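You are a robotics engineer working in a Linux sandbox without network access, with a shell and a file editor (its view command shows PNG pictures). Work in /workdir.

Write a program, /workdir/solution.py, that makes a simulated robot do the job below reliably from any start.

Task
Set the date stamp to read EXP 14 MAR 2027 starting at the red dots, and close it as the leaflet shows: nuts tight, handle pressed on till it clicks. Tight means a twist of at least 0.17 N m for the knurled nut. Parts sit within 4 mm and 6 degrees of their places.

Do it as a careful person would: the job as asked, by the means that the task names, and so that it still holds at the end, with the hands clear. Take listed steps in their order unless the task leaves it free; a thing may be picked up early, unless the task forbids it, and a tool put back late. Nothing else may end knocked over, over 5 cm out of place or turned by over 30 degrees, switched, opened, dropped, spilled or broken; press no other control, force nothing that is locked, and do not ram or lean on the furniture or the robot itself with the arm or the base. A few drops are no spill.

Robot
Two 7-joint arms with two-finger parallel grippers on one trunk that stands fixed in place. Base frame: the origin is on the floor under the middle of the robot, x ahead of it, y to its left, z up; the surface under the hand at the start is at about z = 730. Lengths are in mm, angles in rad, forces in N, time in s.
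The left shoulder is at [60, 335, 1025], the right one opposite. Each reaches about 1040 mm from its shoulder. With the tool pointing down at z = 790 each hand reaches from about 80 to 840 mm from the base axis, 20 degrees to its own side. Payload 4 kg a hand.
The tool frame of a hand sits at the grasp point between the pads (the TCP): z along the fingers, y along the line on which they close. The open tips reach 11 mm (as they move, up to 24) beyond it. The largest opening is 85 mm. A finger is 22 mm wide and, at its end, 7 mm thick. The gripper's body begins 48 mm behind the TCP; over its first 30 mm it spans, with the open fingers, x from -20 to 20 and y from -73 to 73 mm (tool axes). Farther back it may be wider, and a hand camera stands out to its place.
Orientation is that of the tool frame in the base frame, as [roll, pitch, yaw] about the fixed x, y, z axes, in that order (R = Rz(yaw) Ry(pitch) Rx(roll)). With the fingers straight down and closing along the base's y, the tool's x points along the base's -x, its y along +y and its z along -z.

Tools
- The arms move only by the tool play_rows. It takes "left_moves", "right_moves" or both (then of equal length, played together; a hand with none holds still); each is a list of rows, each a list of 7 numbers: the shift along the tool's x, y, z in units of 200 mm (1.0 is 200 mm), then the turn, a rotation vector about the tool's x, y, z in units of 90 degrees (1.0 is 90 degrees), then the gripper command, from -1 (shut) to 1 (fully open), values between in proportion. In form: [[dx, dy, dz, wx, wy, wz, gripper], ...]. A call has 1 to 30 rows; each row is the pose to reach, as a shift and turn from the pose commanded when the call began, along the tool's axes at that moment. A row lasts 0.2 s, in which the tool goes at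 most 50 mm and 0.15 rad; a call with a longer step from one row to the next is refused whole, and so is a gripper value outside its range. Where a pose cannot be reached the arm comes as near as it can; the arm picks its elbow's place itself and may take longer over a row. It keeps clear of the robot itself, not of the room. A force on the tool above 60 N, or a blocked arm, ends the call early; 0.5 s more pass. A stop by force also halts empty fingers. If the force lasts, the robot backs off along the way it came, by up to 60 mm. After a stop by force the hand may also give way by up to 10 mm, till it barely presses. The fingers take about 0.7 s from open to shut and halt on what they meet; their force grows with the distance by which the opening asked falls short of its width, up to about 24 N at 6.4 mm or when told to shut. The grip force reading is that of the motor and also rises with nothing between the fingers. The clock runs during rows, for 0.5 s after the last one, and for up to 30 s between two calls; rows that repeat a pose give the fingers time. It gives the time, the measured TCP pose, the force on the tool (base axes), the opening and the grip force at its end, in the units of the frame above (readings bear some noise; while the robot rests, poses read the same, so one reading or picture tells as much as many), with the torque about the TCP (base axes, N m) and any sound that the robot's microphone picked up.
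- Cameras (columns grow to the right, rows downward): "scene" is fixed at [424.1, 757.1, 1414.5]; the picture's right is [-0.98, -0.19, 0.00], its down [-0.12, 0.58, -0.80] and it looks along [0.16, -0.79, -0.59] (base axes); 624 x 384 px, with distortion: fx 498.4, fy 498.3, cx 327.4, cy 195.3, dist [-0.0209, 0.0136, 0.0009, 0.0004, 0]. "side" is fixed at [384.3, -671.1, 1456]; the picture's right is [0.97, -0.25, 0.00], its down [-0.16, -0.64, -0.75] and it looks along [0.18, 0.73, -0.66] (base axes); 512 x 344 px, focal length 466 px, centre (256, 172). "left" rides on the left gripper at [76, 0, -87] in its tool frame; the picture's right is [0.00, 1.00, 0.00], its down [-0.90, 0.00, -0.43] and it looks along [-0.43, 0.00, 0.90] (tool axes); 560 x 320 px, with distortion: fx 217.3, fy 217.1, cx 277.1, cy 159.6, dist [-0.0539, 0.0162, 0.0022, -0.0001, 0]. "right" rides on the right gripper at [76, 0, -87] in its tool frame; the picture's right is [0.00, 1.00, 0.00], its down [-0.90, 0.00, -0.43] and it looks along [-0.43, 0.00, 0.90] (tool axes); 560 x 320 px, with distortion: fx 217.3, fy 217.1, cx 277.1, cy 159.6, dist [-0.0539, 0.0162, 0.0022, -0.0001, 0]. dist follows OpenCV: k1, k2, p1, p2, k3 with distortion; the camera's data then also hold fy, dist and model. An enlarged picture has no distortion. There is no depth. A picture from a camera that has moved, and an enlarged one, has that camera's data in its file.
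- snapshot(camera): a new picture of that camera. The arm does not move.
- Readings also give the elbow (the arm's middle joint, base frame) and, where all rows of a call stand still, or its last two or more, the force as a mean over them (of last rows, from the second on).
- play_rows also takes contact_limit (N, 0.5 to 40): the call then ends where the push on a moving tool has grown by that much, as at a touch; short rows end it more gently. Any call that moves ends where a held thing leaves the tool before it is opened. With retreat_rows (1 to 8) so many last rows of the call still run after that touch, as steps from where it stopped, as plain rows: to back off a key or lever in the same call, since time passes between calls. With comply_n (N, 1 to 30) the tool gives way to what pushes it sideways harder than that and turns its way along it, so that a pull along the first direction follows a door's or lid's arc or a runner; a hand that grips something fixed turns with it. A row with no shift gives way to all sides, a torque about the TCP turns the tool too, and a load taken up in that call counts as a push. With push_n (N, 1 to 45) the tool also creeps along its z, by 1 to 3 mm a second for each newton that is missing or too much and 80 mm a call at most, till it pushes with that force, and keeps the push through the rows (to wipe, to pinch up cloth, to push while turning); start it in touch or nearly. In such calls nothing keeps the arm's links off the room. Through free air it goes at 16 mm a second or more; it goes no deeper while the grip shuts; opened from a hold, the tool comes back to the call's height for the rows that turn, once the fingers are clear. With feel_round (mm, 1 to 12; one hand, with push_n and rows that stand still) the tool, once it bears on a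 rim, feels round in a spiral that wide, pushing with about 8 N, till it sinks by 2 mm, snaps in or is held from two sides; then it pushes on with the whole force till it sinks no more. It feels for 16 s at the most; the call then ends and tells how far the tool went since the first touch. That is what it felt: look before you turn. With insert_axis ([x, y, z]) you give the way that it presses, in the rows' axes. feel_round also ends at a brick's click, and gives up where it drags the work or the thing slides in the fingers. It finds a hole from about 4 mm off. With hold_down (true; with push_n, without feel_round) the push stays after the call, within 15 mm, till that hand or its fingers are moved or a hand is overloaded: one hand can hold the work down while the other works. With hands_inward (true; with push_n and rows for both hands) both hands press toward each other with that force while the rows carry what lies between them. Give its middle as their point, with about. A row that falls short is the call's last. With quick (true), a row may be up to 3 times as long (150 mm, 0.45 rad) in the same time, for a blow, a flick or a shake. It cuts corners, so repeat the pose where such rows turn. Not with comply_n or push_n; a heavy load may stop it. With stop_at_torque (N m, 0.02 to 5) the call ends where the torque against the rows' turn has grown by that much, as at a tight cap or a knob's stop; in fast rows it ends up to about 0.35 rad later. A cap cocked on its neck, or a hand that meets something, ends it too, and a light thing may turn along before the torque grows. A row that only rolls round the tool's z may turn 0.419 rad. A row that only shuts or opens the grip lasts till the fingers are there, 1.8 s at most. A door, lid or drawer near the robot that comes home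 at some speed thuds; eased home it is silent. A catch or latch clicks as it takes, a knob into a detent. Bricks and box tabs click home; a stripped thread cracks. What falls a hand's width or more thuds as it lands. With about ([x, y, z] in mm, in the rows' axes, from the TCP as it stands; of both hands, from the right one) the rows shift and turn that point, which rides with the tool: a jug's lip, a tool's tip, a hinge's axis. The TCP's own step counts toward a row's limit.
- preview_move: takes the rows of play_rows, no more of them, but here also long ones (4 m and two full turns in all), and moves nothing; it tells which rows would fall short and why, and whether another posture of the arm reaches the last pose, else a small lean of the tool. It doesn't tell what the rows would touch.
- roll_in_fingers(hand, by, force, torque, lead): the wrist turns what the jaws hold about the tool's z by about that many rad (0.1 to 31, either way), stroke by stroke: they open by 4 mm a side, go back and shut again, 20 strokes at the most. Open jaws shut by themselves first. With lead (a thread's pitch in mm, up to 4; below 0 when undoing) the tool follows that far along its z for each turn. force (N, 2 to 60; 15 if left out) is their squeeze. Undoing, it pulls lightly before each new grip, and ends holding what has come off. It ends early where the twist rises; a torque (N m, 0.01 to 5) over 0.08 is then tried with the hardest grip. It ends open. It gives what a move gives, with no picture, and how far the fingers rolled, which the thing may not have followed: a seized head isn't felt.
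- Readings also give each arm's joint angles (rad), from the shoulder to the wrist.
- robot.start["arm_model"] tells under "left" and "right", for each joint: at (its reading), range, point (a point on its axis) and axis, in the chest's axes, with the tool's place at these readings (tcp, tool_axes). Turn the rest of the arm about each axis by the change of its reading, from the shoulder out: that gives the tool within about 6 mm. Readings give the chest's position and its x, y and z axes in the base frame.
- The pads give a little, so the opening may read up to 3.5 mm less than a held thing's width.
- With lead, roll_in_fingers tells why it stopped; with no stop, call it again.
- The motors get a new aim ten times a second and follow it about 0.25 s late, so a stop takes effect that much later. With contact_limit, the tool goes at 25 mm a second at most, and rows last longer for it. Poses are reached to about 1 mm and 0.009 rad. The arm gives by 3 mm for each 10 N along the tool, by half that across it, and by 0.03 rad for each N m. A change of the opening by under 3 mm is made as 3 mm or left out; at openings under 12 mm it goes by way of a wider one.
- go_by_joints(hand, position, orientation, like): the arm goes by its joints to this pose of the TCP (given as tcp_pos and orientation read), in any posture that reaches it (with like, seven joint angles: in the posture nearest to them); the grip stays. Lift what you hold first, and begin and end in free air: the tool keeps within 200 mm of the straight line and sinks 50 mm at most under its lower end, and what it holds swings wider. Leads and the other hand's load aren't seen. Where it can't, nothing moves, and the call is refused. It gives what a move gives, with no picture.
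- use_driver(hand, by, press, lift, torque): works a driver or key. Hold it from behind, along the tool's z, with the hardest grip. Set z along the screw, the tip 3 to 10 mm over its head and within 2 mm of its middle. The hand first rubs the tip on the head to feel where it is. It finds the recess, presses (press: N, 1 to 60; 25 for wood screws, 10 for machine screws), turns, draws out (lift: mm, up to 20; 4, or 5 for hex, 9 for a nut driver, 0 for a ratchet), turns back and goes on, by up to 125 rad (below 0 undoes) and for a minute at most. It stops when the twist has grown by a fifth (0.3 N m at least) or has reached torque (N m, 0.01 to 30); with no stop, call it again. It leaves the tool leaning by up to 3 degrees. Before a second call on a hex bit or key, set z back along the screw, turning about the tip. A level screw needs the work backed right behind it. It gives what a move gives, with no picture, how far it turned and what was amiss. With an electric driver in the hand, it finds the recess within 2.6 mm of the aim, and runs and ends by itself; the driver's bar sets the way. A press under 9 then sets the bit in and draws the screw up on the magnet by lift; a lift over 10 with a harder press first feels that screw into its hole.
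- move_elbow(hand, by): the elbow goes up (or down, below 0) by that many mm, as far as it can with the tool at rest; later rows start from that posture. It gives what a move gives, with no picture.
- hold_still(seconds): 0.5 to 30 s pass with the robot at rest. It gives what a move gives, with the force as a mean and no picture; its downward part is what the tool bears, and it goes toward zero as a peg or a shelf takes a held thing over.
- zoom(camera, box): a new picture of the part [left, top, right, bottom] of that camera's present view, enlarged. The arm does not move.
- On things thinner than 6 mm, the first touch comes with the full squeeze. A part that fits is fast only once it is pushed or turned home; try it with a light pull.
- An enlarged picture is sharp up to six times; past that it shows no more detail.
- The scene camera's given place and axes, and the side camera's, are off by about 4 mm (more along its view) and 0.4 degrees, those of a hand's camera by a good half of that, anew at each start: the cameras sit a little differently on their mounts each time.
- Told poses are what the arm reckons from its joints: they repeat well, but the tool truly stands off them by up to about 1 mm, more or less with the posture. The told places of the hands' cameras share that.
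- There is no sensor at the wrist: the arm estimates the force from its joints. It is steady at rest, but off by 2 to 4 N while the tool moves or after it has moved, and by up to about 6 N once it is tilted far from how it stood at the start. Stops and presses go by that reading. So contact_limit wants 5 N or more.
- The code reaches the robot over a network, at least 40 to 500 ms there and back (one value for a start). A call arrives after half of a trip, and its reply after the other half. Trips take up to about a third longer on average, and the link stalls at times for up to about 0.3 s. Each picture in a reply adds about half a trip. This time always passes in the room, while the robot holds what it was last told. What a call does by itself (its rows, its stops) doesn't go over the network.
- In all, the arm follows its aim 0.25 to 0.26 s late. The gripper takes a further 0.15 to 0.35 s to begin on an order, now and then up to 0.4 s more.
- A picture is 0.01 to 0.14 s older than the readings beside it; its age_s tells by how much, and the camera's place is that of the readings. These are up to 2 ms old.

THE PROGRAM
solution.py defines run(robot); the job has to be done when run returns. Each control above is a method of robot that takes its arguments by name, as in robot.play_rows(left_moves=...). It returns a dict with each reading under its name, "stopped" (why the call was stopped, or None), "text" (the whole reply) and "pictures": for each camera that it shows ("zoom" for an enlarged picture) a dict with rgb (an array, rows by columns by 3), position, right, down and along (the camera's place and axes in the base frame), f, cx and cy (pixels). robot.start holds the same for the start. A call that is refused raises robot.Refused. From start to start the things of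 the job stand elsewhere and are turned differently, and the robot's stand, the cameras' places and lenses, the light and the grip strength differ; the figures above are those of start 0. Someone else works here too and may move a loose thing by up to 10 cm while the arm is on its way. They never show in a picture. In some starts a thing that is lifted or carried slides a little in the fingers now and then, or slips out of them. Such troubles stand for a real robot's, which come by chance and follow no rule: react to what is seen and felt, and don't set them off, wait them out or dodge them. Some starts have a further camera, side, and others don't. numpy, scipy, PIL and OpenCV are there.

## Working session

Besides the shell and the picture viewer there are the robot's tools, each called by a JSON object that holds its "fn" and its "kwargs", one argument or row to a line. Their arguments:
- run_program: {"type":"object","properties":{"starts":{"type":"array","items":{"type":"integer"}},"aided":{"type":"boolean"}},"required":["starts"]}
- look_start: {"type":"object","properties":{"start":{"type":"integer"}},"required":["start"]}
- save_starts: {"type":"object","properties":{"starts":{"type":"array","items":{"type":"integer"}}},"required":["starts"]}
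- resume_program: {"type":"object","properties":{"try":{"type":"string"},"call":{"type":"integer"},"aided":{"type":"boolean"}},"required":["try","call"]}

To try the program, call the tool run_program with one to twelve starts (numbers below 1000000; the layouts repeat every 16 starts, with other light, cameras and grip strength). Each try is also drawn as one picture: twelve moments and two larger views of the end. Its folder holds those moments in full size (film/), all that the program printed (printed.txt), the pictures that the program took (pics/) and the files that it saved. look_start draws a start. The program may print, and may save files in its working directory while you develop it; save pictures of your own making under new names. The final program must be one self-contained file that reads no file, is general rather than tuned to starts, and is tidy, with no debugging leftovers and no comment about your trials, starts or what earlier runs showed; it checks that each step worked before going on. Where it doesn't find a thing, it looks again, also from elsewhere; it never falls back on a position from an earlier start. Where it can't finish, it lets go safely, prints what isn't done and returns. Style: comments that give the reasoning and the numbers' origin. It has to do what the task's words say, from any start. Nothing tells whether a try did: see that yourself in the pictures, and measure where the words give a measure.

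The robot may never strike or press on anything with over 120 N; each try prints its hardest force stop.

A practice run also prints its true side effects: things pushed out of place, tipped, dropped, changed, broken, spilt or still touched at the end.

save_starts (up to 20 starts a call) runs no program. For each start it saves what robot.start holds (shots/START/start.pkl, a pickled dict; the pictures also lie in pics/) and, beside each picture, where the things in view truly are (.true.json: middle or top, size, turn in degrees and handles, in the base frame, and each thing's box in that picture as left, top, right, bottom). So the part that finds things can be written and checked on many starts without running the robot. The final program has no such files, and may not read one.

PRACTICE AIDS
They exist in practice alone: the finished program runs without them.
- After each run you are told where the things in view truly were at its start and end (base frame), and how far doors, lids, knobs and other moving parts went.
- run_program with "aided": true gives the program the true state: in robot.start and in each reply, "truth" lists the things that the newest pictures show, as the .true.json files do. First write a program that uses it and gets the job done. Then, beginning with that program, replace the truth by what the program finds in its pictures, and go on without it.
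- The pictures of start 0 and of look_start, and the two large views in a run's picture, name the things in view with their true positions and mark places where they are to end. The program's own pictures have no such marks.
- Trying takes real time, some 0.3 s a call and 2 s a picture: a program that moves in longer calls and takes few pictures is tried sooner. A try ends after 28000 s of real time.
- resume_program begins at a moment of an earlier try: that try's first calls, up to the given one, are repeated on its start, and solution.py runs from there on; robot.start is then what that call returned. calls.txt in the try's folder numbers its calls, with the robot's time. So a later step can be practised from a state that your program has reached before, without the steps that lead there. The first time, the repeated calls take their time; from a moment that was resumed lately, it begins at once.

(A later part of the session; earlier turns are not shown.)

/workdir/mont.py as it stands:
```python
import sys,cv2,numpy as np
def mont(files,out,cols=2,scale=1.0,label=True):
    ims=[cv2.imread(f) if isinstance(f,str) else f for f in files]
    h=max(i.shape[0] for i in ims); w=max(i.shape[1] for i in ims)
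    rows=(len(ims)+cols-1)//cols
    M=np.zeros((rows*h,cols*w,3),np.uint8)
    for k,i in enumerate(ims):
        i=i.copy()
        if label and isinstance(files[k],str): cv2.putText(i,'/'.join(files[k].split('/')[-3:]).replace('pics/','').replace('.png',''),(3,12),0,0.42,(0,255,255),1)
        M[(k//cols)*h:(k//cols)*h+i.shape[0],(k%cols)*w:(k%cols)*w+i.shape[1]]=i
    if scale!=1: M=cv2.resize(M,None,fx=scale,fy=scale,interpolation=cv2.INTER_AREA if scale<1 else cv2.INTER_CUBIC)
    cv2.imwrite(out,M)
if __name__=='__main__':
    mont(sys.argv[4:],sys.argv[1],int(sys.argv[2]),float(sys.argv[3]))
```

View /workdir/v/a.png

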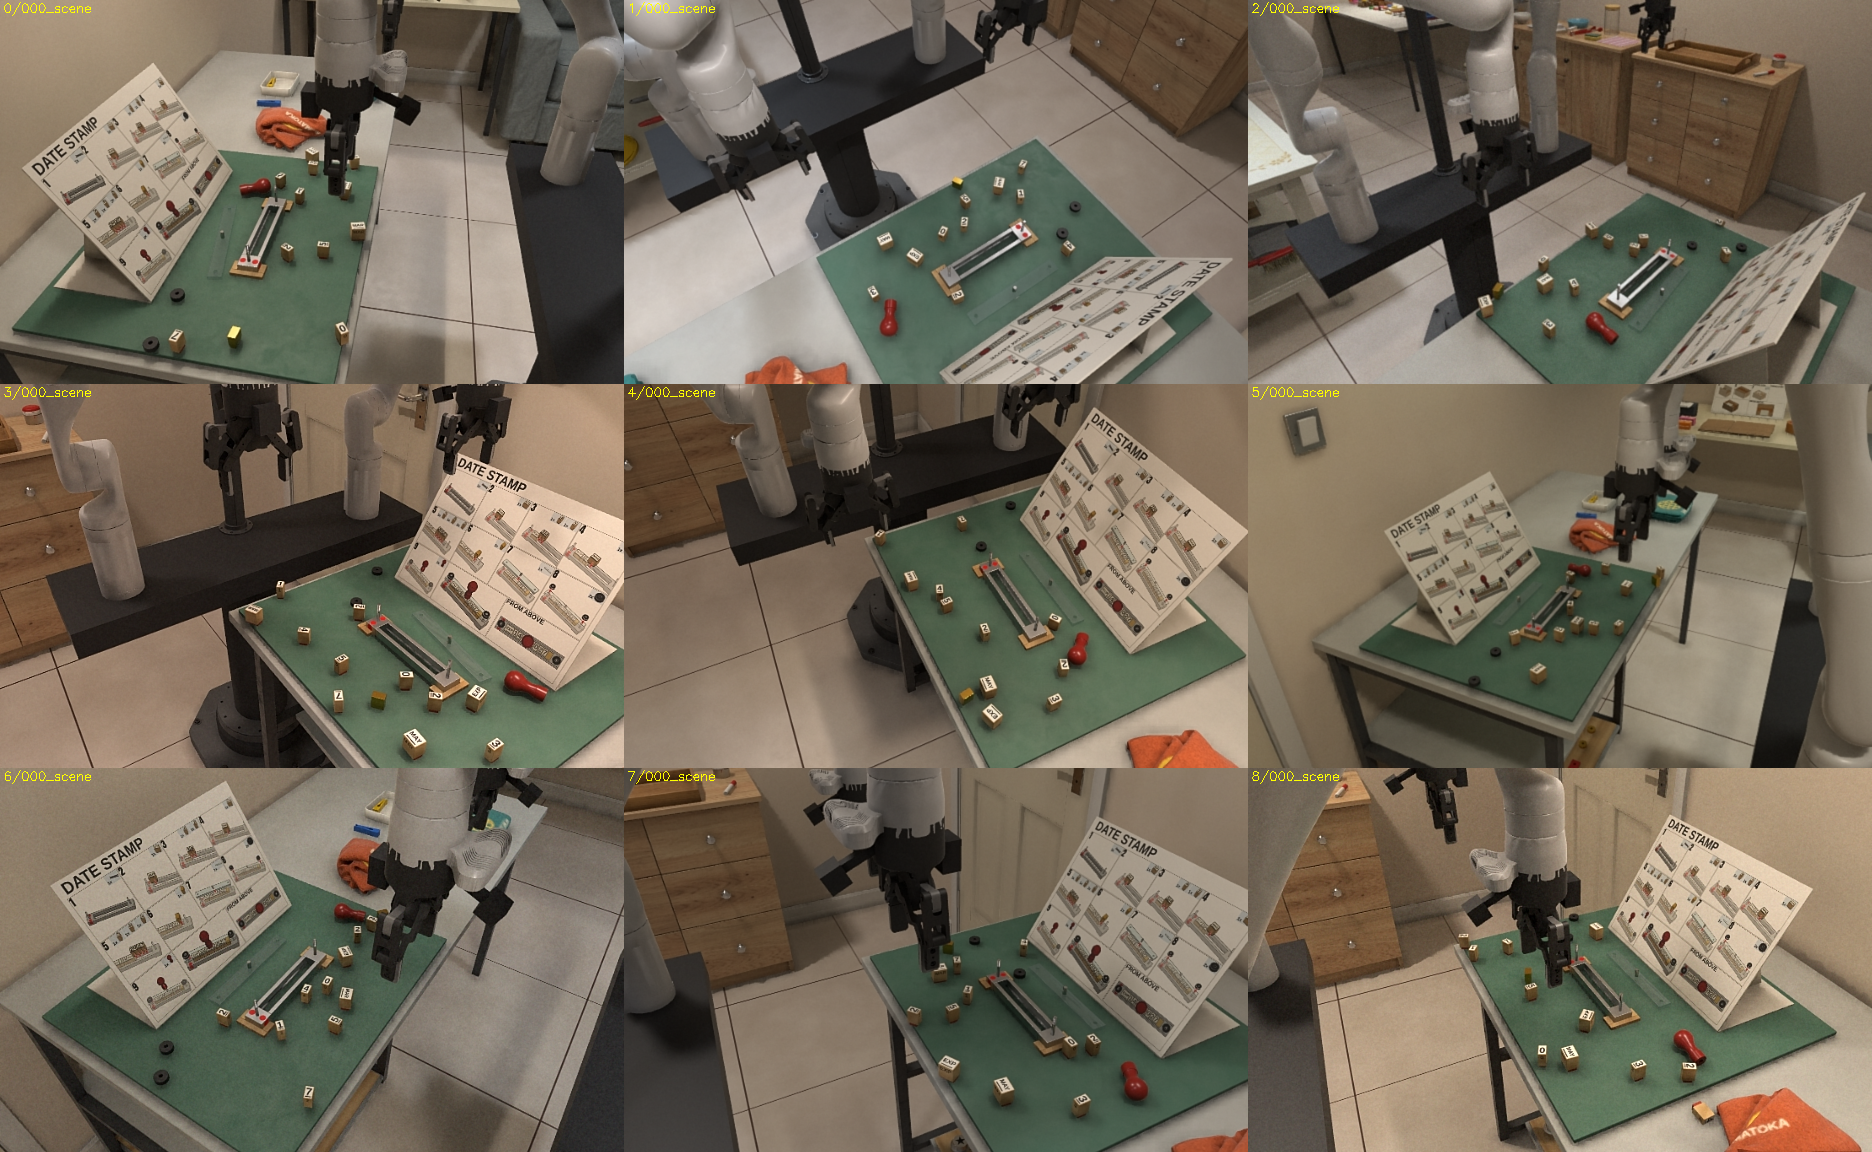

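View /workdir/v/b.png

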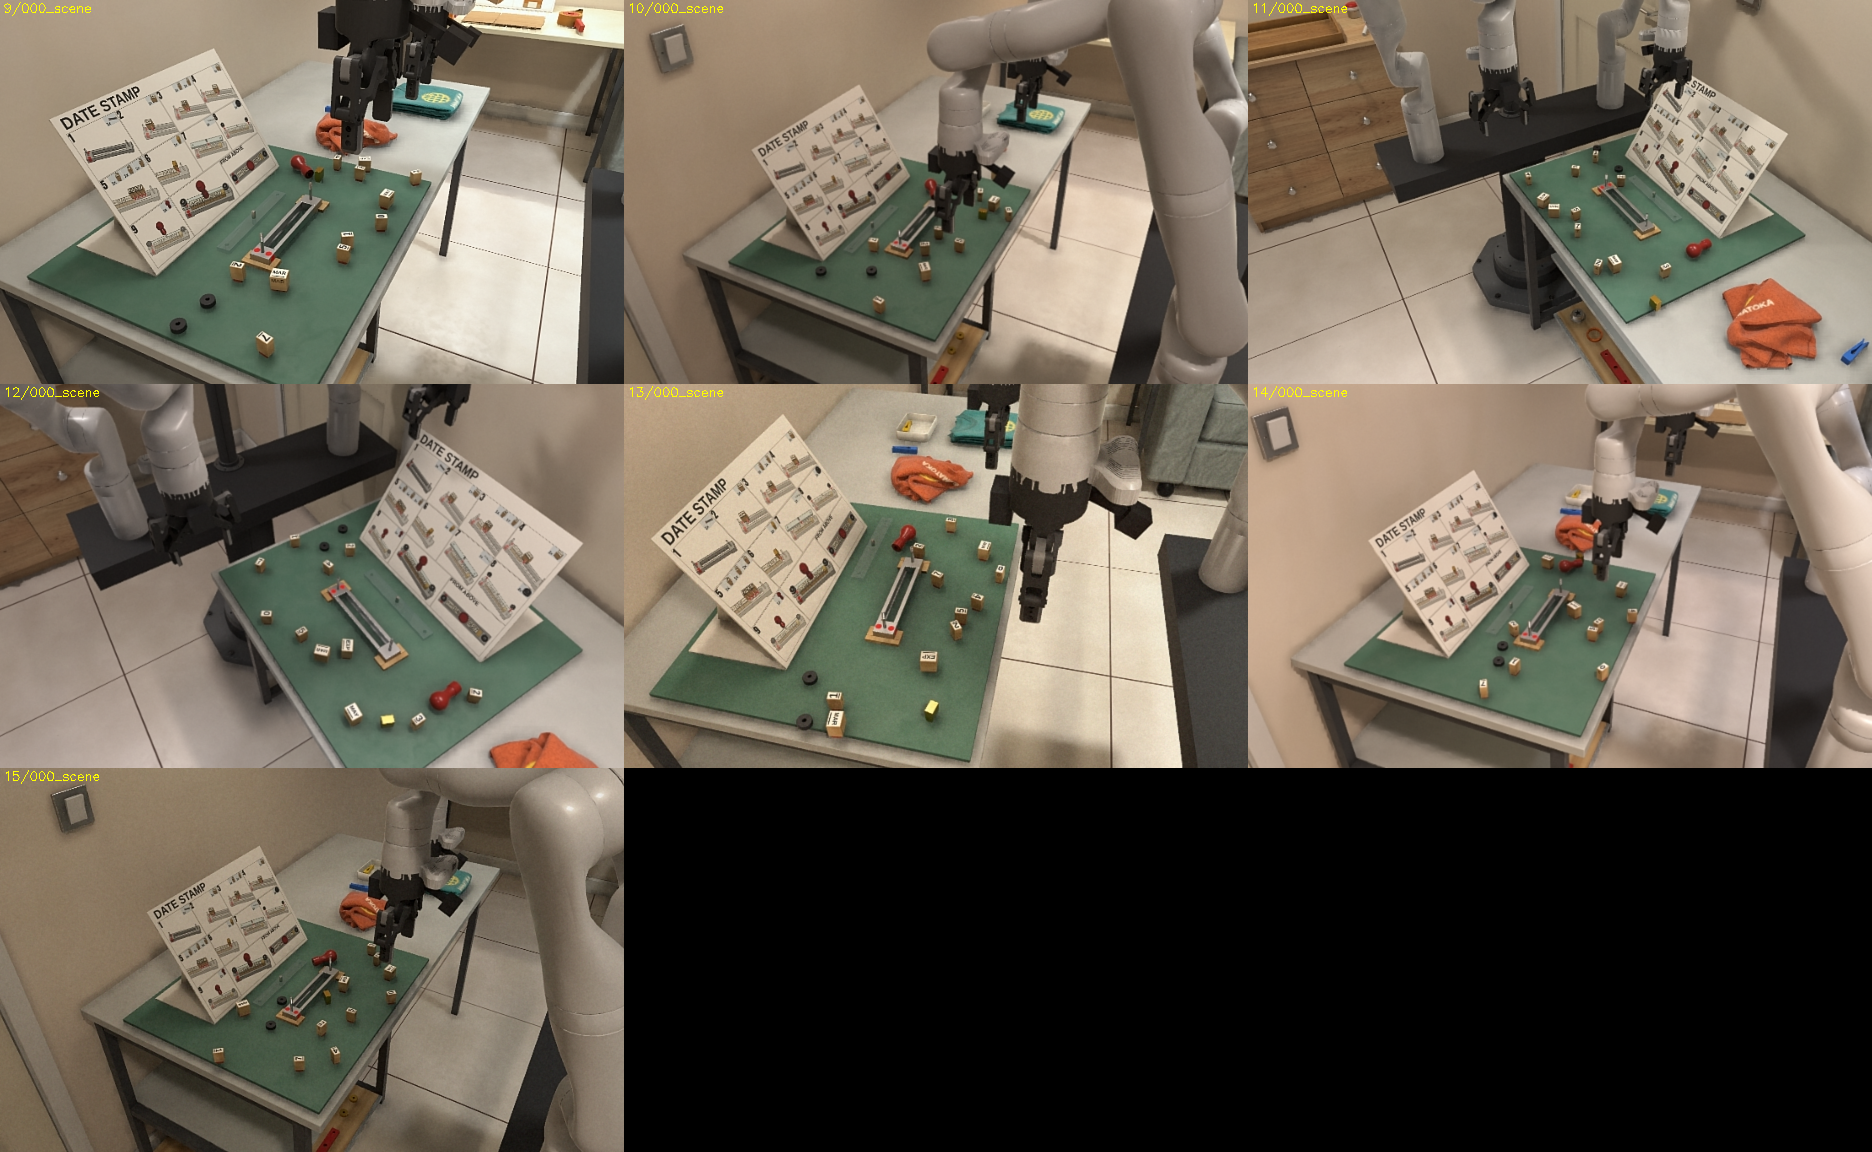

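```bash
cd /workdir; cat > solution.py <<'E'
import numpy as np, cv2
def proj(c,P):
    d=np.array(P,float)-c['position']
    return np.array([c['cx']+c['f']*d@c['right']/(d@c['along']), c['cy']+c['f']*d@c['down']/(d@c['along'])])
def run(robot):
    for y in (45,95,145,195):
        for x in (60,150):
            r=robot.zoom(camera='scene',box=[x,y,x+130,y+80])
    for y in (220,):
        for x in (90,):
            r=robot.zoom(camera='scene',box=[x,y,x+100,y+62])
E
```

```text
(no output)
```

{"fn": "run_program", "kwargs": {
  "starts": [9]
}}

```text
start 9: the program ran to its end; ended at 1 s after 9 calls; force stops 0; side effects: none; picture: runs/003_start9/film.png
truly, at the start (base frame, mm): expiry type block middle [651.0, -209.0, 758.0], turned 25.0 degrees; figure one type block middle [574.0, 73.0, 758.0], turned -59.0 degrees; figure four type block middle [711.0, -189.0, 758.0], turned 6.0 degrees; march type block middle [633.0, 217.0, 758.0], turned -165.0 degrees; figure two type block middle [526.0, -201.0, 758.0], turned -42.0 degrees; figure zero type block middle [537.0, -7.0, 758.0], turned -63.0 degrees; figure two type block middle [707.0, 229.0, 758.0], turned 100.0 degrees; figure seven type block middle [585.0, 342.0, 758.0], turned 79.0 degrees; brass wedge middle [728.0, -126.0, 756.0], turned -178.0 degrees; clear back plate middle [774.0, 75.0, 755.0], turned -89.0 degrees; knurled nut middle [727.0, 361.0, 748.0], turned 153.0 degrees; knurled nut middle [718.0, 300.0, 748.0], turned -120.0 degrees; stamp handle middle [779.0, -140.0, 757.0], turned -132.0 degrees; may type block middle [555.0, -90.0, 758.0], turned -95.0 degrees; figure three type block middle [645.0, -165.0, 758.0], turned -90.0 degrees; figure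 five type block middle [565.0, 110.0, 758.0], turned -87.0 degrees
truly, at the end (base frame, mm): expiry type block middle [651.0, -209.0, 758.0], turned 25.0 degrees; figure one type block middle [574.0, 73.0, 758.0], turned -59.0 degrees; figure four type block middle [711.0, -189.0, 758.0], turned 6.0 degrees; march type block middle [633.0, 217.0, 758.0], turned -165.0 degrees; figure two type block middle [526.0, -201.0, 758.0], turned -42.0 degrees; figure zero type block middle [537.0, -7.0, 758.0], turned -63.0 degrees; figure two type block middle [707.0, 229.0, 758.0], turned 100.0 degrees; figure seven type block middle [585.0, 342.0, 758.0], turned 79.0 degrees; brass wedge middle [728.0, -126.0, 756.0], turned -178.0 degrees; clear back plate middle [774.0, 75.0, 755.0], turned -89.0 degrees; knurled nut middle [727.0, 361.0, 748.0], turned 153.0 degrees; knurled nut middle [718.0, 300.0, 748.0], turned -120.0 degrees; stamp handle middle [779.0, -140.0, 757.0], turned -132.0 degrees; may type block middle [555.0, -90.0, 758.0], turned -95.0 degrees; figure three type block middle [645.0, -165.0, 758.0], turned -90.0 degrees; figure five type block middle [565.0, 110.0, 758.0], turned -87.0 degrees
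```

```bash
cd /workdir; python3 mont.py v/a.png 3 1 runs/003_start9/pics/00[1-9]_zoom.png
```

```text
(no output)
```

View /workdir/v/a.png

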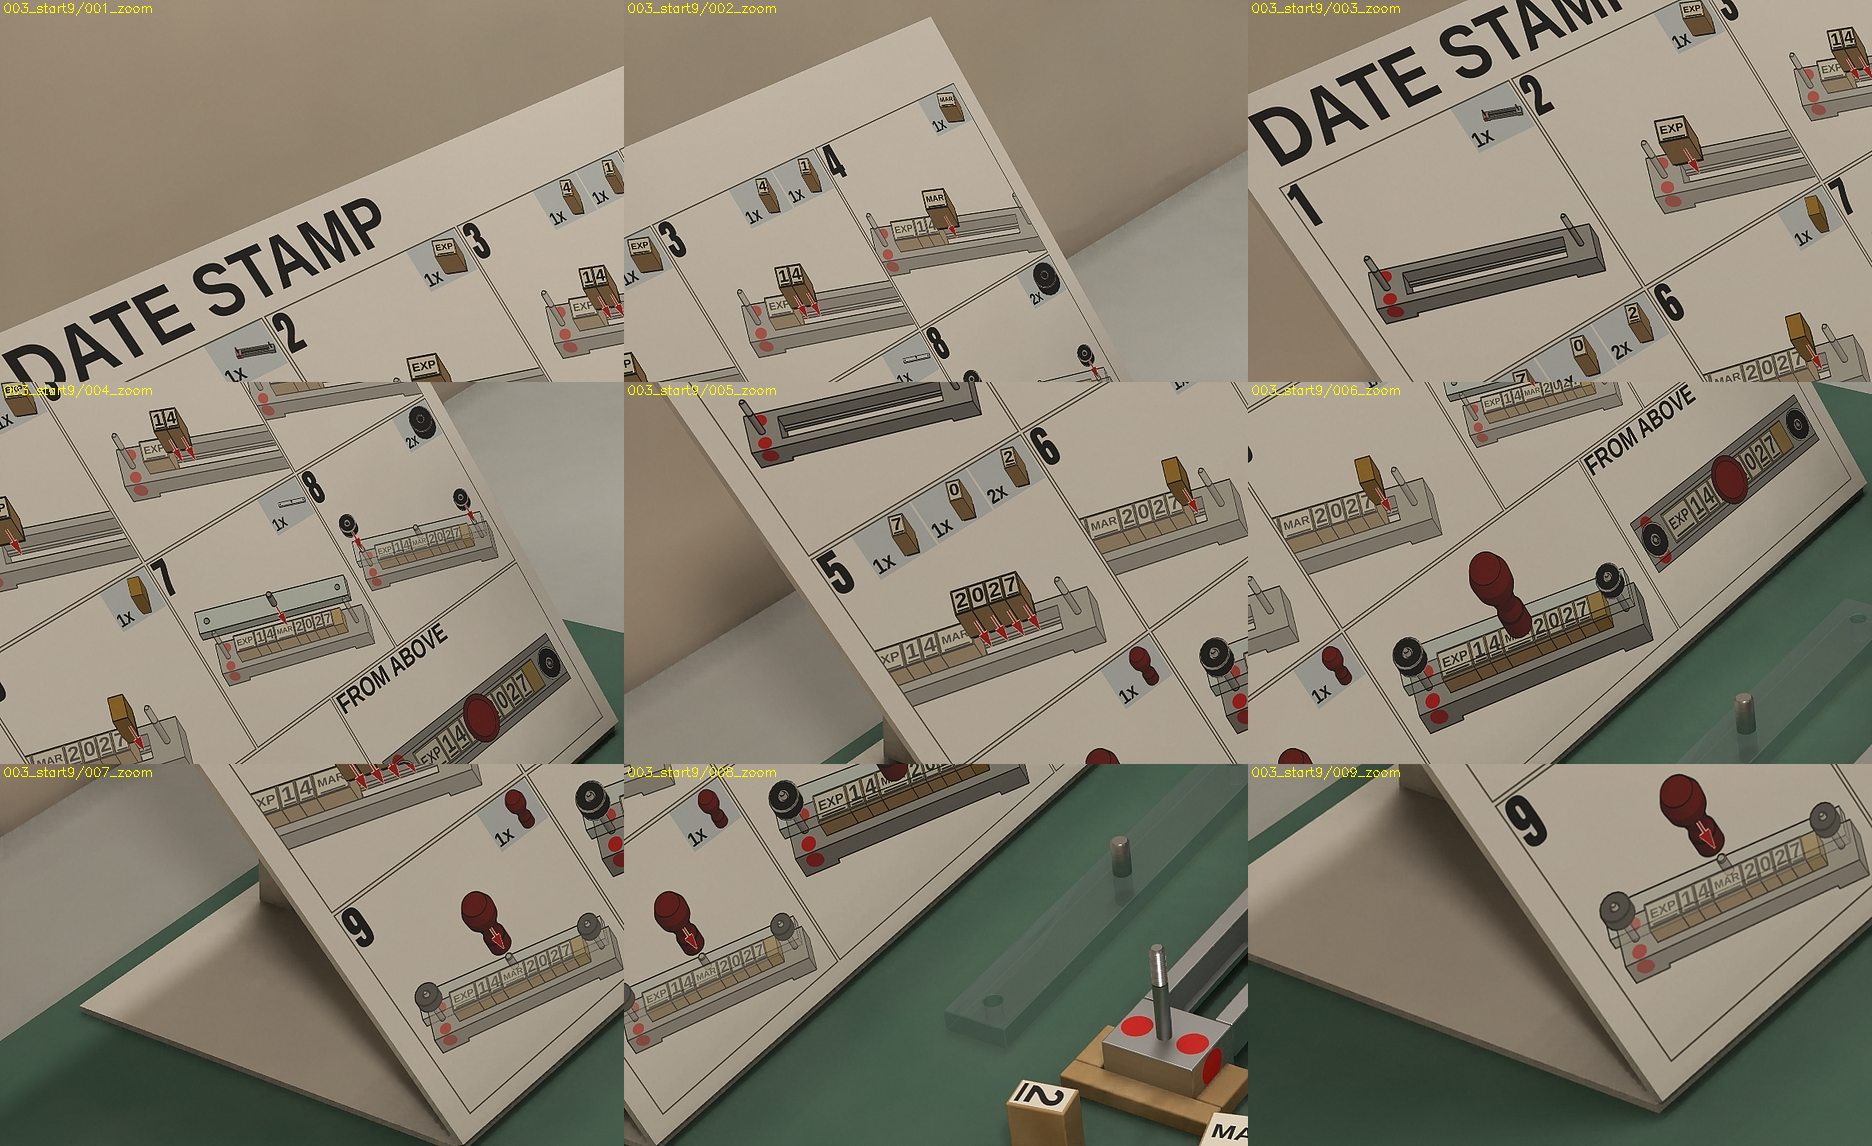

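```bash
cd /workdir; grep -ho '{"name": "\(stamp frame\|leaflet\|green work board\)[^}]*}' shots/*/pics/*.true.json | sort | uniq | head; cat shots/*/pics/*.true.json | grep -o '"name": "[^"]*"' | sort | uniq -c; grep -ho '{"name": "\(figure two\|figure four\|expiry\)[^}]*}' shots/{2,8,10}/pics/*scene.true.json
python3 - <<'E'
import pickle,json,glob
for i in range(16):
    T={}
    for f in glob.glob(f'shots/{i}/pics/*.true.json'):
        for t in json.load(open(f))['things']: T[(t['name'],tuple(t['centre']))]=t
    s=pickle.load(open(f'shots/{i}/start.pkl','rb'))
    print(i,[(t['name'],t['centre'],t['yaw']) for t in T.values() if t['name'] in('stamp frame','leaflet')], s['pictures']['left']['cx'],s['pictures']['left']['dist'], s['pictures']['right']['f'], s['pictures']['scene']['f'],s['pictures']['side']['position'], s['left_joint angles'][6],s['right_joint angles'][6])
E
```

```text
{"name": "green work board", "centre": [575.0, 120.0, 740.0], "size": [610.0, 550.0, 20.0], "yaw": 0.0, "tilt": 0, "foot_top_z": [730.0, 750.0], "box": [0, 65, 323, 344]}
{"name": "green work board", "centre": [575.0, 120.0, 740.0], "size": [610.0, 550.0, 20.0], "yaw": 0.0, "tilt": 0, "foot_top_z": [730.0, 750.0], "box": [208, 150, 428, 286]}
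{"name": "green work board", "centre": [575.0, 120.0, 740.0], "size": [610.0, 550.0, 20.0], "yaw": 0.0, "tilt": 0, "foot_top_z": [730.0, 750.0], "box": [209, 122, 414, 274]}
{"name": "green work board", "centre": [575.0, 120.0, 740.0], "size": [610.0, 550.0, 20.0], "yaw": 0.0, "tilt": 0, "foot_top_z": [730.0, 750.0], "box": [239, 161, 657, 398]}
{"name": "green work board", "centre": [575.0, 120.0, 740.0], "size": [610.0, 550.0, 20.0], "yaw": 0.0, "tilt": 0, "foot_top_z": [730.0, 750.0], "box": [248, 102, 622, 394]}
{"name": "green work board", "centre": [575.0, 120.0, 740.0], "size": [610.0, 550.0, 20.0], "yaw": 0.0, "tilt": 0, "foot_top_z": [730.0, 750.0], "box": [261, 133, 558, 324]}
{"name": "green work board", "centre": [575.0, 120.0, 740.0], "size": [610.0, 550.0, 20.0], "yaw": 0.0, "tilt": 0, "foot_top_z": [730.0, 750.0], "box": [28, -4, 297, 263]}
{"name": "green work board", "centre": [575.0, 120.0, 740.0], "size": [610.0, 550.0, 20.0], "yaw": 0.0, "tilt": 0, "foot_top_z": [730.0, 750.0], "box": [282, 4, 563, 261]}
{"name": "green work board", "centre": [575.0, 120.0, 740.0], "size": [610.0, 550.0, 20.0], "yaw": 0.0, "tilt": 0, "foot_top_z": [730.0, 750.0], "box": [307, -4, 564, 276]}
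{"name": "green work board", "centre": [575.0, 120.0, 740.0], "size": [610.0, 550.0, 20.0], "yaw": 0.0, "tilt": 0, "foot_top_z": [730.0, 750.0], "box": [308, -4, 564, 258]}
     64 "name": "brass wedge"
     64 "name": "clear back plate"
     64 "name": "expiry type block"
     56 "name": "figure five type block"
     64 "name": "figure four type block"
     64 "name": "figure one type block"
     64 "name": "figure seven type block"
     44 "name": "figure three type block"
    128 "name": "figure two type block"
     64 "name": "figure zero type block"
     12 "name": "green work board"
    128 "name": "knurled nut"
     16 "name": "leaflet"
     64 "name": "march type block"
     48 "name": "may type block"
     16 "name": "stamp frame"
     64 "name": "stamp handle"
{"name": "expiry type block", "centre": [513.0, -263.0, 758.0], "size": [28.0, 22.0, 33.0], "yaw": -21.0, "tilt": 0, "foot_top_z": [742.0, 775.0], "box": [230, 295, 246, 319]}
{"name": "figure four type block", "centre": [607.0, -106.0, 758.0], "size": [14.0, 22.0, 33.0], "yaw": 66.0, "tilt": 0, "foot_top_z": [742.0, 775.0], "box": [321, 278, 331, 297]}
{"name": "figure two type block", "centre": [629.0, 78.0, 758.0], "size": [14.0, 22.0, 33.0], "yaw": -68.0, "tilt": 0, "foot_top_z": [742.0, 775.0], "box": [381, 243, 392, 258]}
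{"name": "figure two type block", "centre": [720.0, 337.0, 745.0], "size": [14.0, 22.0, 33.0], "yaw": -90.0, "tilt": 51, "foot_top_z": [729.0, 761.0], "box": [466, 217, 478, 227]}
{"name": "expiry type block", "centre": [625.0, -116.0, 758.0], "size": [28.0, 22.0, 33.0], "yaw": 45.0, "tilt": 0, "foot_top_z": [742.0, 775.0], "box": [331, 241, 347, 266]}
{"name": "figure four type block", "centre": [702.0, -368.0, 737.0], "size": [14.0, 22.0, 33.0], "yaw": -123.0, "tilt": 90, "foot_top_z": [730.0, 744.0], "box": [443, 333, 467, 357]}
{"name": "figure two type block", "centre": [718.0, -305.0, 758.0], "size": [14.0, 22.0, 33.0], "yaw": -119.0, "tilt": 0, "foot_top_z": [742.0, 775.0], "box": [432, 295, 449, 314]}
{"name": "figure two type block", "centre": [498.0, 255.0, 758.0], "size": [14.0, 22.0, 33.0], "yaw": -114.0, "tilt": 0, "foot_top_z": [742.0, 775.0], "box": [210, 166, 222, 181]}
{"name": "expiry type block", "centre": [607.0, -300.0, 746.0], "size": [28.0, 22.0, 33.0], "yaw": 66.0, "tilt": 0, "foot_top_z": [730.0, 763.0], "box": [367, 172, 371, 180]}
{"name": "figure four type block", "centre": [605.0, -164.0, 758.0], "size": [14.0, 22.0, 33.0], "yaw": -162.0, "tilt": 0, "foot_top_z": [742.0, 775.0], "box": [353, 188, 359, 202]}
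{"name": "figure two type block", "centre": [632.0, 37.0, 758.0], "size": [14.0, 22.0, 33.0], "yaw": 111.0, "tilt": 0, "foot_top_z": [742.0, 775.0], "box": [310, 226, 320, 240]}
{"name": "figure two type block", "centre": [634.0, 107.0, 758.0], "size": [14.0, 22.0, 33.0], "yaw": 123.0, "tilt": 0, "foot_top_z": [742.0, 775.0], "box": [296, 242, 306, 256]}
0 [] 277.1 [-0.0539  0.0162  0.0022 -0.0001  0.    ] 217.3 498.4 [ 384.3 -671.1 1456. ] 2.573 2.501
1 [] 277.1 [-0.0539  0.0162  0.0022 -0.0001  0.    ] 217.3 426.2 [ 442.9  112.  1715.6] 2.618 2.44
2 [] 277.1 [-0.0539  0.0162  0.0022 -0.0001  0.    ] 217.3 403.6 [  64.   846.2 1923.2] -2.365 2.482
3 [('leaflet', [575.0, 284.0, 875.0], 0.0), ('stamp frame', [575.0, 45.0, 772.0], 0.0)] 277.1 [-0.0539  0.0162  0.0022 -0.0001  0.    ] 217.3 521.5 [1590.1 -861.  1826. ] 2.602 2.513
4 [('leaflet', [575.0, 284.0, 875.0], 0.0)] 277.1 [-0.0539  0.0162  0.0022 -0.0001  0.    ] 217.3 497.0 [1574.3 -554.1 2088.2] 2.515 2.424
5 [] 277.1 [-0.0539  0.0162  0.0022 -0.0001  0.    ] 217.3 521.5 [ 975.6  377.6 1549. ] 2.552 2.574
6 [] 277.1 [-0.0539  0.0162  0.0022 -0.0001  0.    ] 217.3 521.5 [ -18.1 1067.6 2010. ] 2.611 2.499
7 [] 277.1 [-0.0539  0.0162  0.0022 -0.0001  0.    ] 217.3 521.5 [1049.3  421.7 1390.5] 2.62 2.51
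8 [] 277.1 [-0.0539  0.0162  0.0022 -0.0001  0.    ] 217.3 518.0 [1066.6  188.5 1603.6] 2.796 2.436
9 [] 277.1 [-0.0539  0.0162  0.0022 -0.0001  0.    ] 217.3 487.6 [1042.7 -859.5 1479.8] 2.719 2.452
10 [] 277.1 [-0.0539  0.0162  0.0022 -0.0001  0.    ] 217.3 521.5 [ 610.6 -729.7 1380.4] 2.789 2.47
11 [('leaflet', [575.0, 284.0, 875.0], 0.0), ('stamp frame', [575.0, 45.0, 772.0], 0.0)] 277.1 [-0.0539  0.0162  0.0022 -0.0001  0.    ] 217.3 521.5 [  63.1 -232.3 1615.6] 2.608 2.534
12 [('leaflet', [625.0, 234.0, 875.0], 0.0), ('stamp frame', [625.0, -5.0, 772.0], 0.0)] 277.1 [-0.0539  0.0162  0.0022 -0.0001  0.    ] 217.3 455.3 [1439.5 -644.4 2138. ] 2.831 2.381
13 [] 277.1 [-0.0539  0.0162  0.0022 -0.0001  0.    ] 217.3 510.9 [1076.2  686.  1673.4] 2.525 2.602
14 [('stamp frame', [695.0, 75.0, 772.0], -90.0)] 277.1 [-0.0539  0.0162  0.0022 -0.0001  0.    ] 217.3 521.5 [ 977.5 -349.5 1522.4] 2.532 2.431
15 [] 277.1 [-0.0539  0.0162  0.0022 -0.0001  0.    ] 217.3 521.5 [ 391.9 -595.8 1314. ] 2.443 2.461
```

```bash
cd /workdir; grep -ho '{"name": "\(stamp frame\|leaflet\)[^}]*}' shots/{3,14}/pics/*scene.true.json; python3 - <<'E'
import pickle,numpy as np
np.set_printoptions(precision=4,suppress=True,linewidth=200)
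from scipy.spatial.transform import Rotation as Ro
for i in range(0,16,2):
    s=pickle.load(open(f'shots/{i}/start.pkl','rb'))
    for h in('left','right'):
        c=s['pictures'][h]; R=Ro.from_euler('xyz',s[h+'_orientation']).as_matrix()
        print(i,h,R.T@(c['position']-s[h+'_tcp_pos']),R.T@c['along'],R.T@c['right'], s[h+'_orientation'], s[h+'_joint angles'])
print(s.keys())
E
```

```text
{"name": "leaflet", "centre": [575.0, 284.0, 875.0], "size": [420.0, 193.0, 265.0], "yaw": 0.0, "tilt": 0, "foot_top_z": [742.0, 1007.0], "box": [395, 69, 656, 309]}
{"name": "stamp frame", "centre": [575.0, 45.0, 772.0], "size": [214.0, 39.0, 61.0], "yaw": 0.0, "tilt": 0, "foot_top_z": [742.0, 803.0], "box": [365, 219, 461, 309]}
{"name": "stamp frame", "centre": [695.0, 75.0, 772.0], "size": [214.0, 39.0, 61.0], "yaw": -90.0, "tilt": 0, "foot_top_z": [742.0, 803.0], "box": [272, 194, 321, 261]}
0 left [ 75.3281  -0.3798 -85.9507] [-0.4303  0.001   0.9027] [ 0.0015  1.     -0.0004] [3.142, 0.002, 3.141] [-0.068, 0.497, -0.641, 1.356, 0.295, 1.381, 2.573]
0 right [ 75.7001  -0.2043 -86.2999] [-0.4304  0.0001  0.9026] [ 0.0001  1.     -0.0001] [3.142, 0.0, 3.142] [-0.476, 0.527, -1.152, 1.386, 0.478, 1.529, 2.501]
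2 left [ 75.5      0.0957 -85.9   ] [-0.4306 -0.0015  0.9025] [-0.0009  1.      0.0013] [3.141, 0.0, -3.141] [-0.733, 0.089, 0.044, 1.637, -0.003, 1.417, -2.365]
2 right [ 75.6265  -0.2829 -86.552 ] [-0.4303 -0.0008  0.9028] [0.0002 1.     0.001 ] [3.14, 0.002, 3.14] [-0.185, 0.555, -0.819, 1.438, 0.408, 1.323, 2.482]
4 left [ 75.6004  -0.2145 -85.7999] [-0.4297 -0.001   0.903 ] [-0.0008  1.      0.0007] [3.142, 0.0, -3.14] [-0.009, 0.319, -0.62, 1.525, 0.188, 1.358, 2.515]
4 right [ 75.9141  -0.19   -86.0759] [-0.4305 -0.0005  0.9025] [-0.0011  1.     -0.    ] [3.142, 0.001, -3.141] [-0.405, 0.595, -1.051, 1.56, 0.531, 1.297, 2.424]
6 left [ 75.8001   0.2341 -86.1001] [-0.4309 -0.0001  0.9024] [0.0007 1.     0.0004] [3.142, 0.0, -3.142] [-0.016, 0.25, -0.541, 1.513, 0.129, 1.414, 2.611]
6 right [ 75.7      0.1203 -86.2999] [-0.4314 -0.0005  0.9022] [0.0005 1.     0.0007] [3.141, 0.0, -3.142] [-0.37, 0.538, -0.96, 1.532, 0.45, 1.307, 2.499]
8 left [ 75.5999  -0.3658 -85.9999] [-0.4302  0.0007  0.9028] [ 0.0014  1.     -0.0001] [3.142, 0.0, -3.142] [-0.103, 0.356, -0.435, 1.508, 0.152, 1.311, 2.796]
8 right [ 75.6     -0.0956 -86.5   ] [-0.4302  0.0004  0.9027] [0.002  1.     0.0006] [-3.142, 0.0, -3.142] [-0.339, 0.586, -0.99, 1.52, 0.499, 1.307, 2.436]
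10 left [ 75.1997   0.2548 -85.8999] [-0.4297  0.0003  0.903 ] [-0.0017  1.     -0.0011] [-3.142, 0.0, -3.14] [-0.157, 0.37, -0.476, 1.588, 0.176, 1.229, 2.789]
10 right [ 75.6269  -0.2956 -86.5516] [-0.4297  0.0017  0.903 ] [-0.0005  1.     -0.0021] [-3.142, 0.002, -3.142] [-0.29, 0.555, -0.942, 1.447, 0.452, 1.365, 2.47]
12 left [ 75.7999  -0.1939 -86.1001] [-0.4305 -0.0001  0.9025] [0.0007 1.     0.0004] [3.141, 0.0, 3.141] [-0.061, 0.328, -0.37, 1.428, 0.119, 1.407, 2.831]
12 right [ 75.9269   0.1063 -86.652 ] [-0.4298 -0.0003  0.9029] [-0.0004  1.      0.0002] [3.141, 0.002, 3.141] [-0.579, 0.637, -1.257, 1.613, 0.618, 1.349, 2.381]
14 left [ 75.3      0.1063 -85.9   ] [-0.4307  0.0008  0.9025] [ 0.0012  1.     -0.0003] [3.141, 0.0, 3.141] [-0.11, 0.531, -0.695, 1.433, 0.342, 1.302, 2.532]
14 right [ 75.6     -0.1819 -86.1999] [-0.4321  0.0011  0.9018] [ 0.0002  1.     -0.0013] [-3.141, 0.0, -3.142] [-0.557, 0.586, -1.272, 1.471, 0.56, 1.492, 2.431]
dict_keys(['stopped', 'text', 'clock', 'left_tcp_pos', 'left_orientation', 'left_contact_force', 'left_torque', 'left_width', 'left_grip_force', 'left_joint angles', 'left_elbow', 'right_tcp_pos', 'right_orientation', 'right_contact_force', 'right_torque', 'right_width', 'right_grip_force', 'right_joint angles', 'right_elbow', 'chest position', 'chest axes', 'pictures', 'arm_model'])
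```

```bash
cd /workdir; cat > base0.py <<'E'
import numpy as np, cv2, time, pickle
from scipy.spatial.transform import Rotation as Ro
np.set_printoptions(precision=3,suppress=True,linewidth=200)
def Rz(a): return Ro.from_rotvec([0,0,a]).as_matrix()
def Ry(a): return Ro.from_rotvec([0,a,0]).as_matrix()
def Rx(a): return Ro.from_rotvec([a,0,0]).as_matrix()
DOWN=np.diag([-1.,1,-1])
D=np.radians
def proj(c,P):
    d=np.array(P,float)-c['position']
    return np.array([c['cx']+c['f']*d@c['right']/(d@c['along']), c['cy']+c['f']*d@c['down']/(d@c['along'])])
class Bot:
    def __init__(s,robot):
        s.r=robot; s.last=robot.start; s.g={h:2*min(s.last[h+'_width'],85)/85-1 for h in('left','right')}
        s.cmd={h:s.pose(h) for h in('left','right')}; s.shots=[]
    def pose(s,h):
        return np.array(s.last[h+'_tcp_pos'],float),Ro.from_euler('xyz',s.last[h+'_orientation']).as_matrix()
    def move(s,h,p,R=None,w=None,step=40,rstep=0.14,hold=0,show=True,**kw):
        p0,R0=s.cmd[h]
        if R is None: R=R0
        if w is not None: s.g[h]=2*w/85-1
        p=np.array(p,float)
        rv=Ro.from_matrix(R0.T@R).as_rotvec(); d=R0.T@(p-p0)
        n=int(max(1,np.ceil(np.linalg.norm(d)/step),np.ceil(np.linalg.norm(rv)/rstep)))
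        rows=[list(d*k/n/200)+list(rv*k/n/(np.pi/2))+[s.g[h]] for k in range(1,n+1)]
        rows+=[rows[-1]]*hold
        t=time.time()
        r=s.r.play_rows(**{h+'_moves':rows},**kw); s.last=r
        s.cmd[h]=(p,R) if not r['stopped'] else s.pose(h)
        pp,RR=s.pose(h)
        if show: print(h,'to',p,'err',pp-p,Ro.from_matrix(RR@R.T).as_rotvec(),'F',r[h+'_contact_force'],'w',r[h+'_width'],r[h+'_grip_force'],'q',r[h+'_joint angles'],r['stopped'],r['clock'],list(r['pictures']),round(time.time()-t,1),r.get('sound',''))
        return r
    def snap(s,h):
        t=time.time()
        r=s.r.snapshot(camera=h); c=r['pictures'][h]; s.shots.append((h,s.pose(h) if h in s.cmd else None,c)); return c
    def zoom(s,h,P,k,base=None):
        if base is None:
            p,R=s.pose(h); base=dict(position=p+R@[75.6,0,-86.2],right=R@[0,1,0],down=R@[-.9026,0,-.4304],along=R@[-.4304,0,.9026],f=217.3,cx=277.1,cy=159.6)
        u,v=proj(base,P); a,b=280/k,160/k
        u=np.clip(u,a,560-a); v=np.clip(v,b,320-b)
        r=s.r.zoom(camera=h,box=[int(u-a),int(v-b),int(u+a),int(v+b)]); c=r['pictures']['zoom']; s.shots.append((h,s.pose(h) if h in s.cmd else None,c)); return c
    def save(s): pickle.dump(s.shots,open('shots.pkl','wb'))
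E
cat > solution.py <<'E'
import sys,os; sys.path.insert(0,'/workdir')
from base0 import *
def run(robot):
    print(os.getcwd(), os.cpu_count())
    b=Bot(robot)
    r=b.move('right',[450,-400,1050]); print(r['text'])
    # frame at 695,75 yaw -90
    b.move('left',[650,150,900]); b.snap('left')
    b.move('left',[680,130,850]); b.snap('left')
    for d in (0.3,0.3,0.3,-0.3,-0.3,-0.3):
        b.move('left',b.cmd['left'][0]+[d,0,0])
    b.zoom('left',[695,165,765],3)
    b.move('left',[720,75,850],DOWN@Ry(D(-15)));b.snap('left')
    b.zoom('left',[695,75,765],1.6)
    b.zoom('left',[695,165,765],4)
    b.zoom('left',[695,-15,765],4)
    b.move('left',[650,160,850],Rz(D(-90))@DOWN);b.snap('left')
    b.zoom('left',[695,165,765],3)
    b.save()
E
```

```text
(no output)
```

{"fn": "run_program", "kwargs": {
  "starts": [1]
}}

```text
start 1: the program ran to its end; ended at 16 s after 20 calls; force stops 0; side effects: none; picture: runs/004_start1/film.png
truly, at the start (base frame, mm): expiry type block middle [622.0, -56.0, 758.0], turned -158.0 degrees; figure one type block middle [623.0, 222.0, 758.0], turned 58.0 degrees; figure four type block middle [782.0, 224.0, 758.0], turned -84.0 degrees; march type block middle [571.0, 200.0, 758.0], turned -47.0 degrees; figure two type block middle [742.0, -30.0, 758.0], turned -9.0 degrees; figure zero type block middle [607.0, 23.0, 758.0], turned -148.0 degrees; figure two type block middle [613.0, 74.0, 758.0], turned 50.0 degrees; figure seven type block middle [559.0, 280.0, 758.0], turned 32.0 degrees; brass wedge middle [511.0, 125.0, 756.0], turned 118.0 degrees; clear back plate middle [790.0, 75.0, 755.0], turned -90.0 degrees; knurled nut middle [709.0, 316.0, 748.0], turned -179.0 degrees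; knurled nut middle [745.0, 245.0, 748.0], turned -90.0 degrees; stamp handle middle [703.0, -163.0, 757.0], turned -149.0 degrees; may type block middle [555.0, -90.0, 758.0], turned -95.0 degrees; figure three type block middle [645.0, -165.0, 758.0], turned -90.0 degrees; figure five type block middle [565.0, 110.0, 758.0], turned -87.0 degrees
truly, at the end (base frame, mm): expiry type block middle [622.0, -56.0, 758.0], turned -158.0 degrees; figure one type block middle [623.0, 222.0, 758.0], turned 58.0 degrees; figure four type block middle [782.0, 224.0, 758.0], turned -84.0 degrees; march type block middle [571.0, 200.0, 758.0], turned -47.0 degrees; figure two type block middle [742.0, -30.0, 758.0], turned -9.0 degrees; figure zero type block middle [607.0, 23.0, 758.0], turned -148.0 degrees; figure two type block middle [613.0, 74.0, 758.0], turned 50.0 degrees; figure seven type block middle [559.0, 280.0, 758.0], turned 32.0 degrees; brass wedge middle [511.0, 125.0, 756.0], turned 118.0 degrees; clear back plate middle [790.0, 75.0, 755.0], turned -90.0 degrees; knurled nut middle [709.0, 316.0, 748.0], turned -179.0 degrees; knurled nut middle [745.0, 245.0, 748.0], turned -90.0 degrees; stamp handle middle [703.0, -163.0, 757.0], turned -149.0 degrees; stamp frame middle [695.0, 75.0, 772.0], turned -90.0 degrees; figure five type block middle [565.0, 110.0, 758.0], turned -87.0 degrees; green work board middle [770.0, 75.0, 740.0], turned -90.0 degrees
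.003  0.001] F [-0.2, -0.6, -0.3] w 85.3 0.1 q [-0.997, 0.45, -1.211, 1.574, 0.422, 1.408, 2.894] None 1.6 [] 1.6 
clock: 1.6
left_tcp_pos: [476.9, 260.3, 1058.6]
left_orientation: [3.14, -0.002, 3.14]
left_contact_force: [0.1, -0.3, 0.4]
left_torque: [-0.02, -0.03, 0.05]
left_width: 85.3
left_grip_force: 0.1
left_joint angles: [-0.499, 0.445, -1.018, 1.468, 0.379, 1.44, 2.618]
left_elbow: [210.2, 422.0, 1407.1]
right_tcp_pos: [449.6, -400.8, 1050.2]
right_orientation: [3.136, 0.003, -3.141]
right_contact_force: [-0.2, -0.6, -0.3]
right_torque: [0.18, 0.07, -0.16]
right_width: 85.3
right_grip_force: 0.1
right_joint angles: [-0.997, 0.45, -1.211, 1.574, 0.422, 1.408, 2.894]
right_elbow: [148.8, -484.8, 1406.0]
right joints allow a turn about the tool's z of: [6.283, -0.873]
chest position: [-0.1, 0.1, 1024.7]
chest axes: [[1.0, 0.0, 0.0001], [0.0, 1.0, 0.0], [-0.0001, 0.0, 1.0]]
left to [650. 150. 900.] err [-0.2  0.4  1.1] [0. 0. 0.] F [0.8, -0.9, -0.6] w 85.3 0.0 q [-0.007, 0.974, -0.785, 0.998, 0.639, 1.384, 2.501] None 4.3 [] 2.4 
left to [680. 130. 850.] err [ 0.2  0.8 -0.5] [0. 0. 0.] F [1.7, -0.5, -1.1] w 85.3 0.1 q [0.061, 1.1, -0.747, 0.869, 0.668, 1.365, 2.522] None 6.1 [] 1.3 
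left to [680.3 130.  850. ] err [-0.1  0.7 -0.5] [0. 0. 0.] F [1.7, -0.4, -1.1] w 85.3 0.1 q [0.063, 1.1, -0.747, 0.869, 0.668, 1.365, 2.522] None 7.0 [] 0.7 
left to [680.6 130.  850. ] err [-0.4  0.7 -0.5] [0. 0. 0.] F [1.6, -0.4, -1.0] w 85.3 0.0 q [0.063, 1.1, -0.747, 0.869, 0.668, 1.365, 2.522] None 7.8 [] 0.7 
left to [680.9 130.  850. ] err [-0.1  1.7 -0.4] [0. 0. 0.] F [1.7, -1.1, -1.3] w 85.3 0.0 q [0.061, 1.1, -0.747, 0.867, 0.668, 1.365, 2.524] None 8.6 [] 0.7 
left to [680.6 130.  850. ] err [ 0.   1.5 -0.7] [0. 0. 0.] F [1.8, -1.2, -1.5] w 85.3 0.1 q [0.061, 1.1, -0.747, 0.867, 0.668, 1.365, 2.524] None 9.3 [] 0.7 
left to [680.3 130.  850. ] err [ 0.3  1.5 -0.6] [0. 0. 0.] F [1.9, -1.3, -1.5] w 85.3 0.2 q [0.061, 1.1, -0.747, 0.867, 0.668, 1.365, 2.524] None 10.1 [] 0.7 
left to [680. 130. 850.] err [ 0.1  0.6 -0.5] [0. 0. 0.] F [2.2, -1.0, -1.3] w 85.3 0.1 q [0.063, 1.1, -0.747, 0.869, 0.668, 1.365, 2.522] None 10.9 [] 0.6 
left to [720.  75. 850.] err [ 0.4  0.7 -0.3] [0.003 0.004 0.003] F [1.3, 0.4, -0.2] w 85.3 0.1 q [0.159, 1.052, -0.67, 0.981, 0.796, 1.093, 2.337] None 12.1 [] 1.1 
left to [650. 160. 850.] err [ 31.4 -35.4  -0.6] [-0.096 -0.092  0.693] F [0.9, -2.4, -2.4] w 85.3 0.0 q [-0.129, 1.426, -1.705, 1.075, 1.567, 1.642, 3.063] None 15.6 [] 2.8
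```

```bash
cd /workdir; head -c 400 runs/004_start1/printed.txt; ls runs/004_start1 runs/004_start1/pics; python3 mont.py v/a.png 3 1 $(ls runs/004_start1/pics/*.png | grep -v 000_)
```

```text
/workdir/runs/004_start1 2
right to [ 450. -400. 1050.] err [-0.4 -0.8  0.2] [ 0.004 -0.003  0.001] F [-0.2, -0.6, -0.3] w 85.3 0.1 q [-0.997, 0.45, -1.211, 1.574, 0.422, 1.408, 2.894] None 1.6 [] 1.6 
clock: 1.6
left_tcp_pos: [476.9, 260.3, 1058.6]
left_orientation: [3.14, -0.002, 3.14]
left_contact_force: [0.1, -0.3, 0.4]
left_torque: [-0.02, -0.03, 0.05]
left_width: 85.3
left_grip_force: 0.1
leruns/004_start1:
calls.txt
film
film.png
pics
printed.txt
shots.pkl
solution.py

runs/004_start1/pics:
000_left.json
000_left.png
000_right.json
000_right.png
000_scene.json
000_scene.png
000_side.json
000_side.png
003_left.json
003_left.png
006_left.json
006_left.png
013_zoom.json
013_zoom.png
016_left.json
016_left.png
017_zoom.json
017_zoom.png
018_zoom.json
018_zoom.png
019_zoom.json
019_zoom.png
021_left.json
021_left.png
022_zoom.json
022_zoom.png
```

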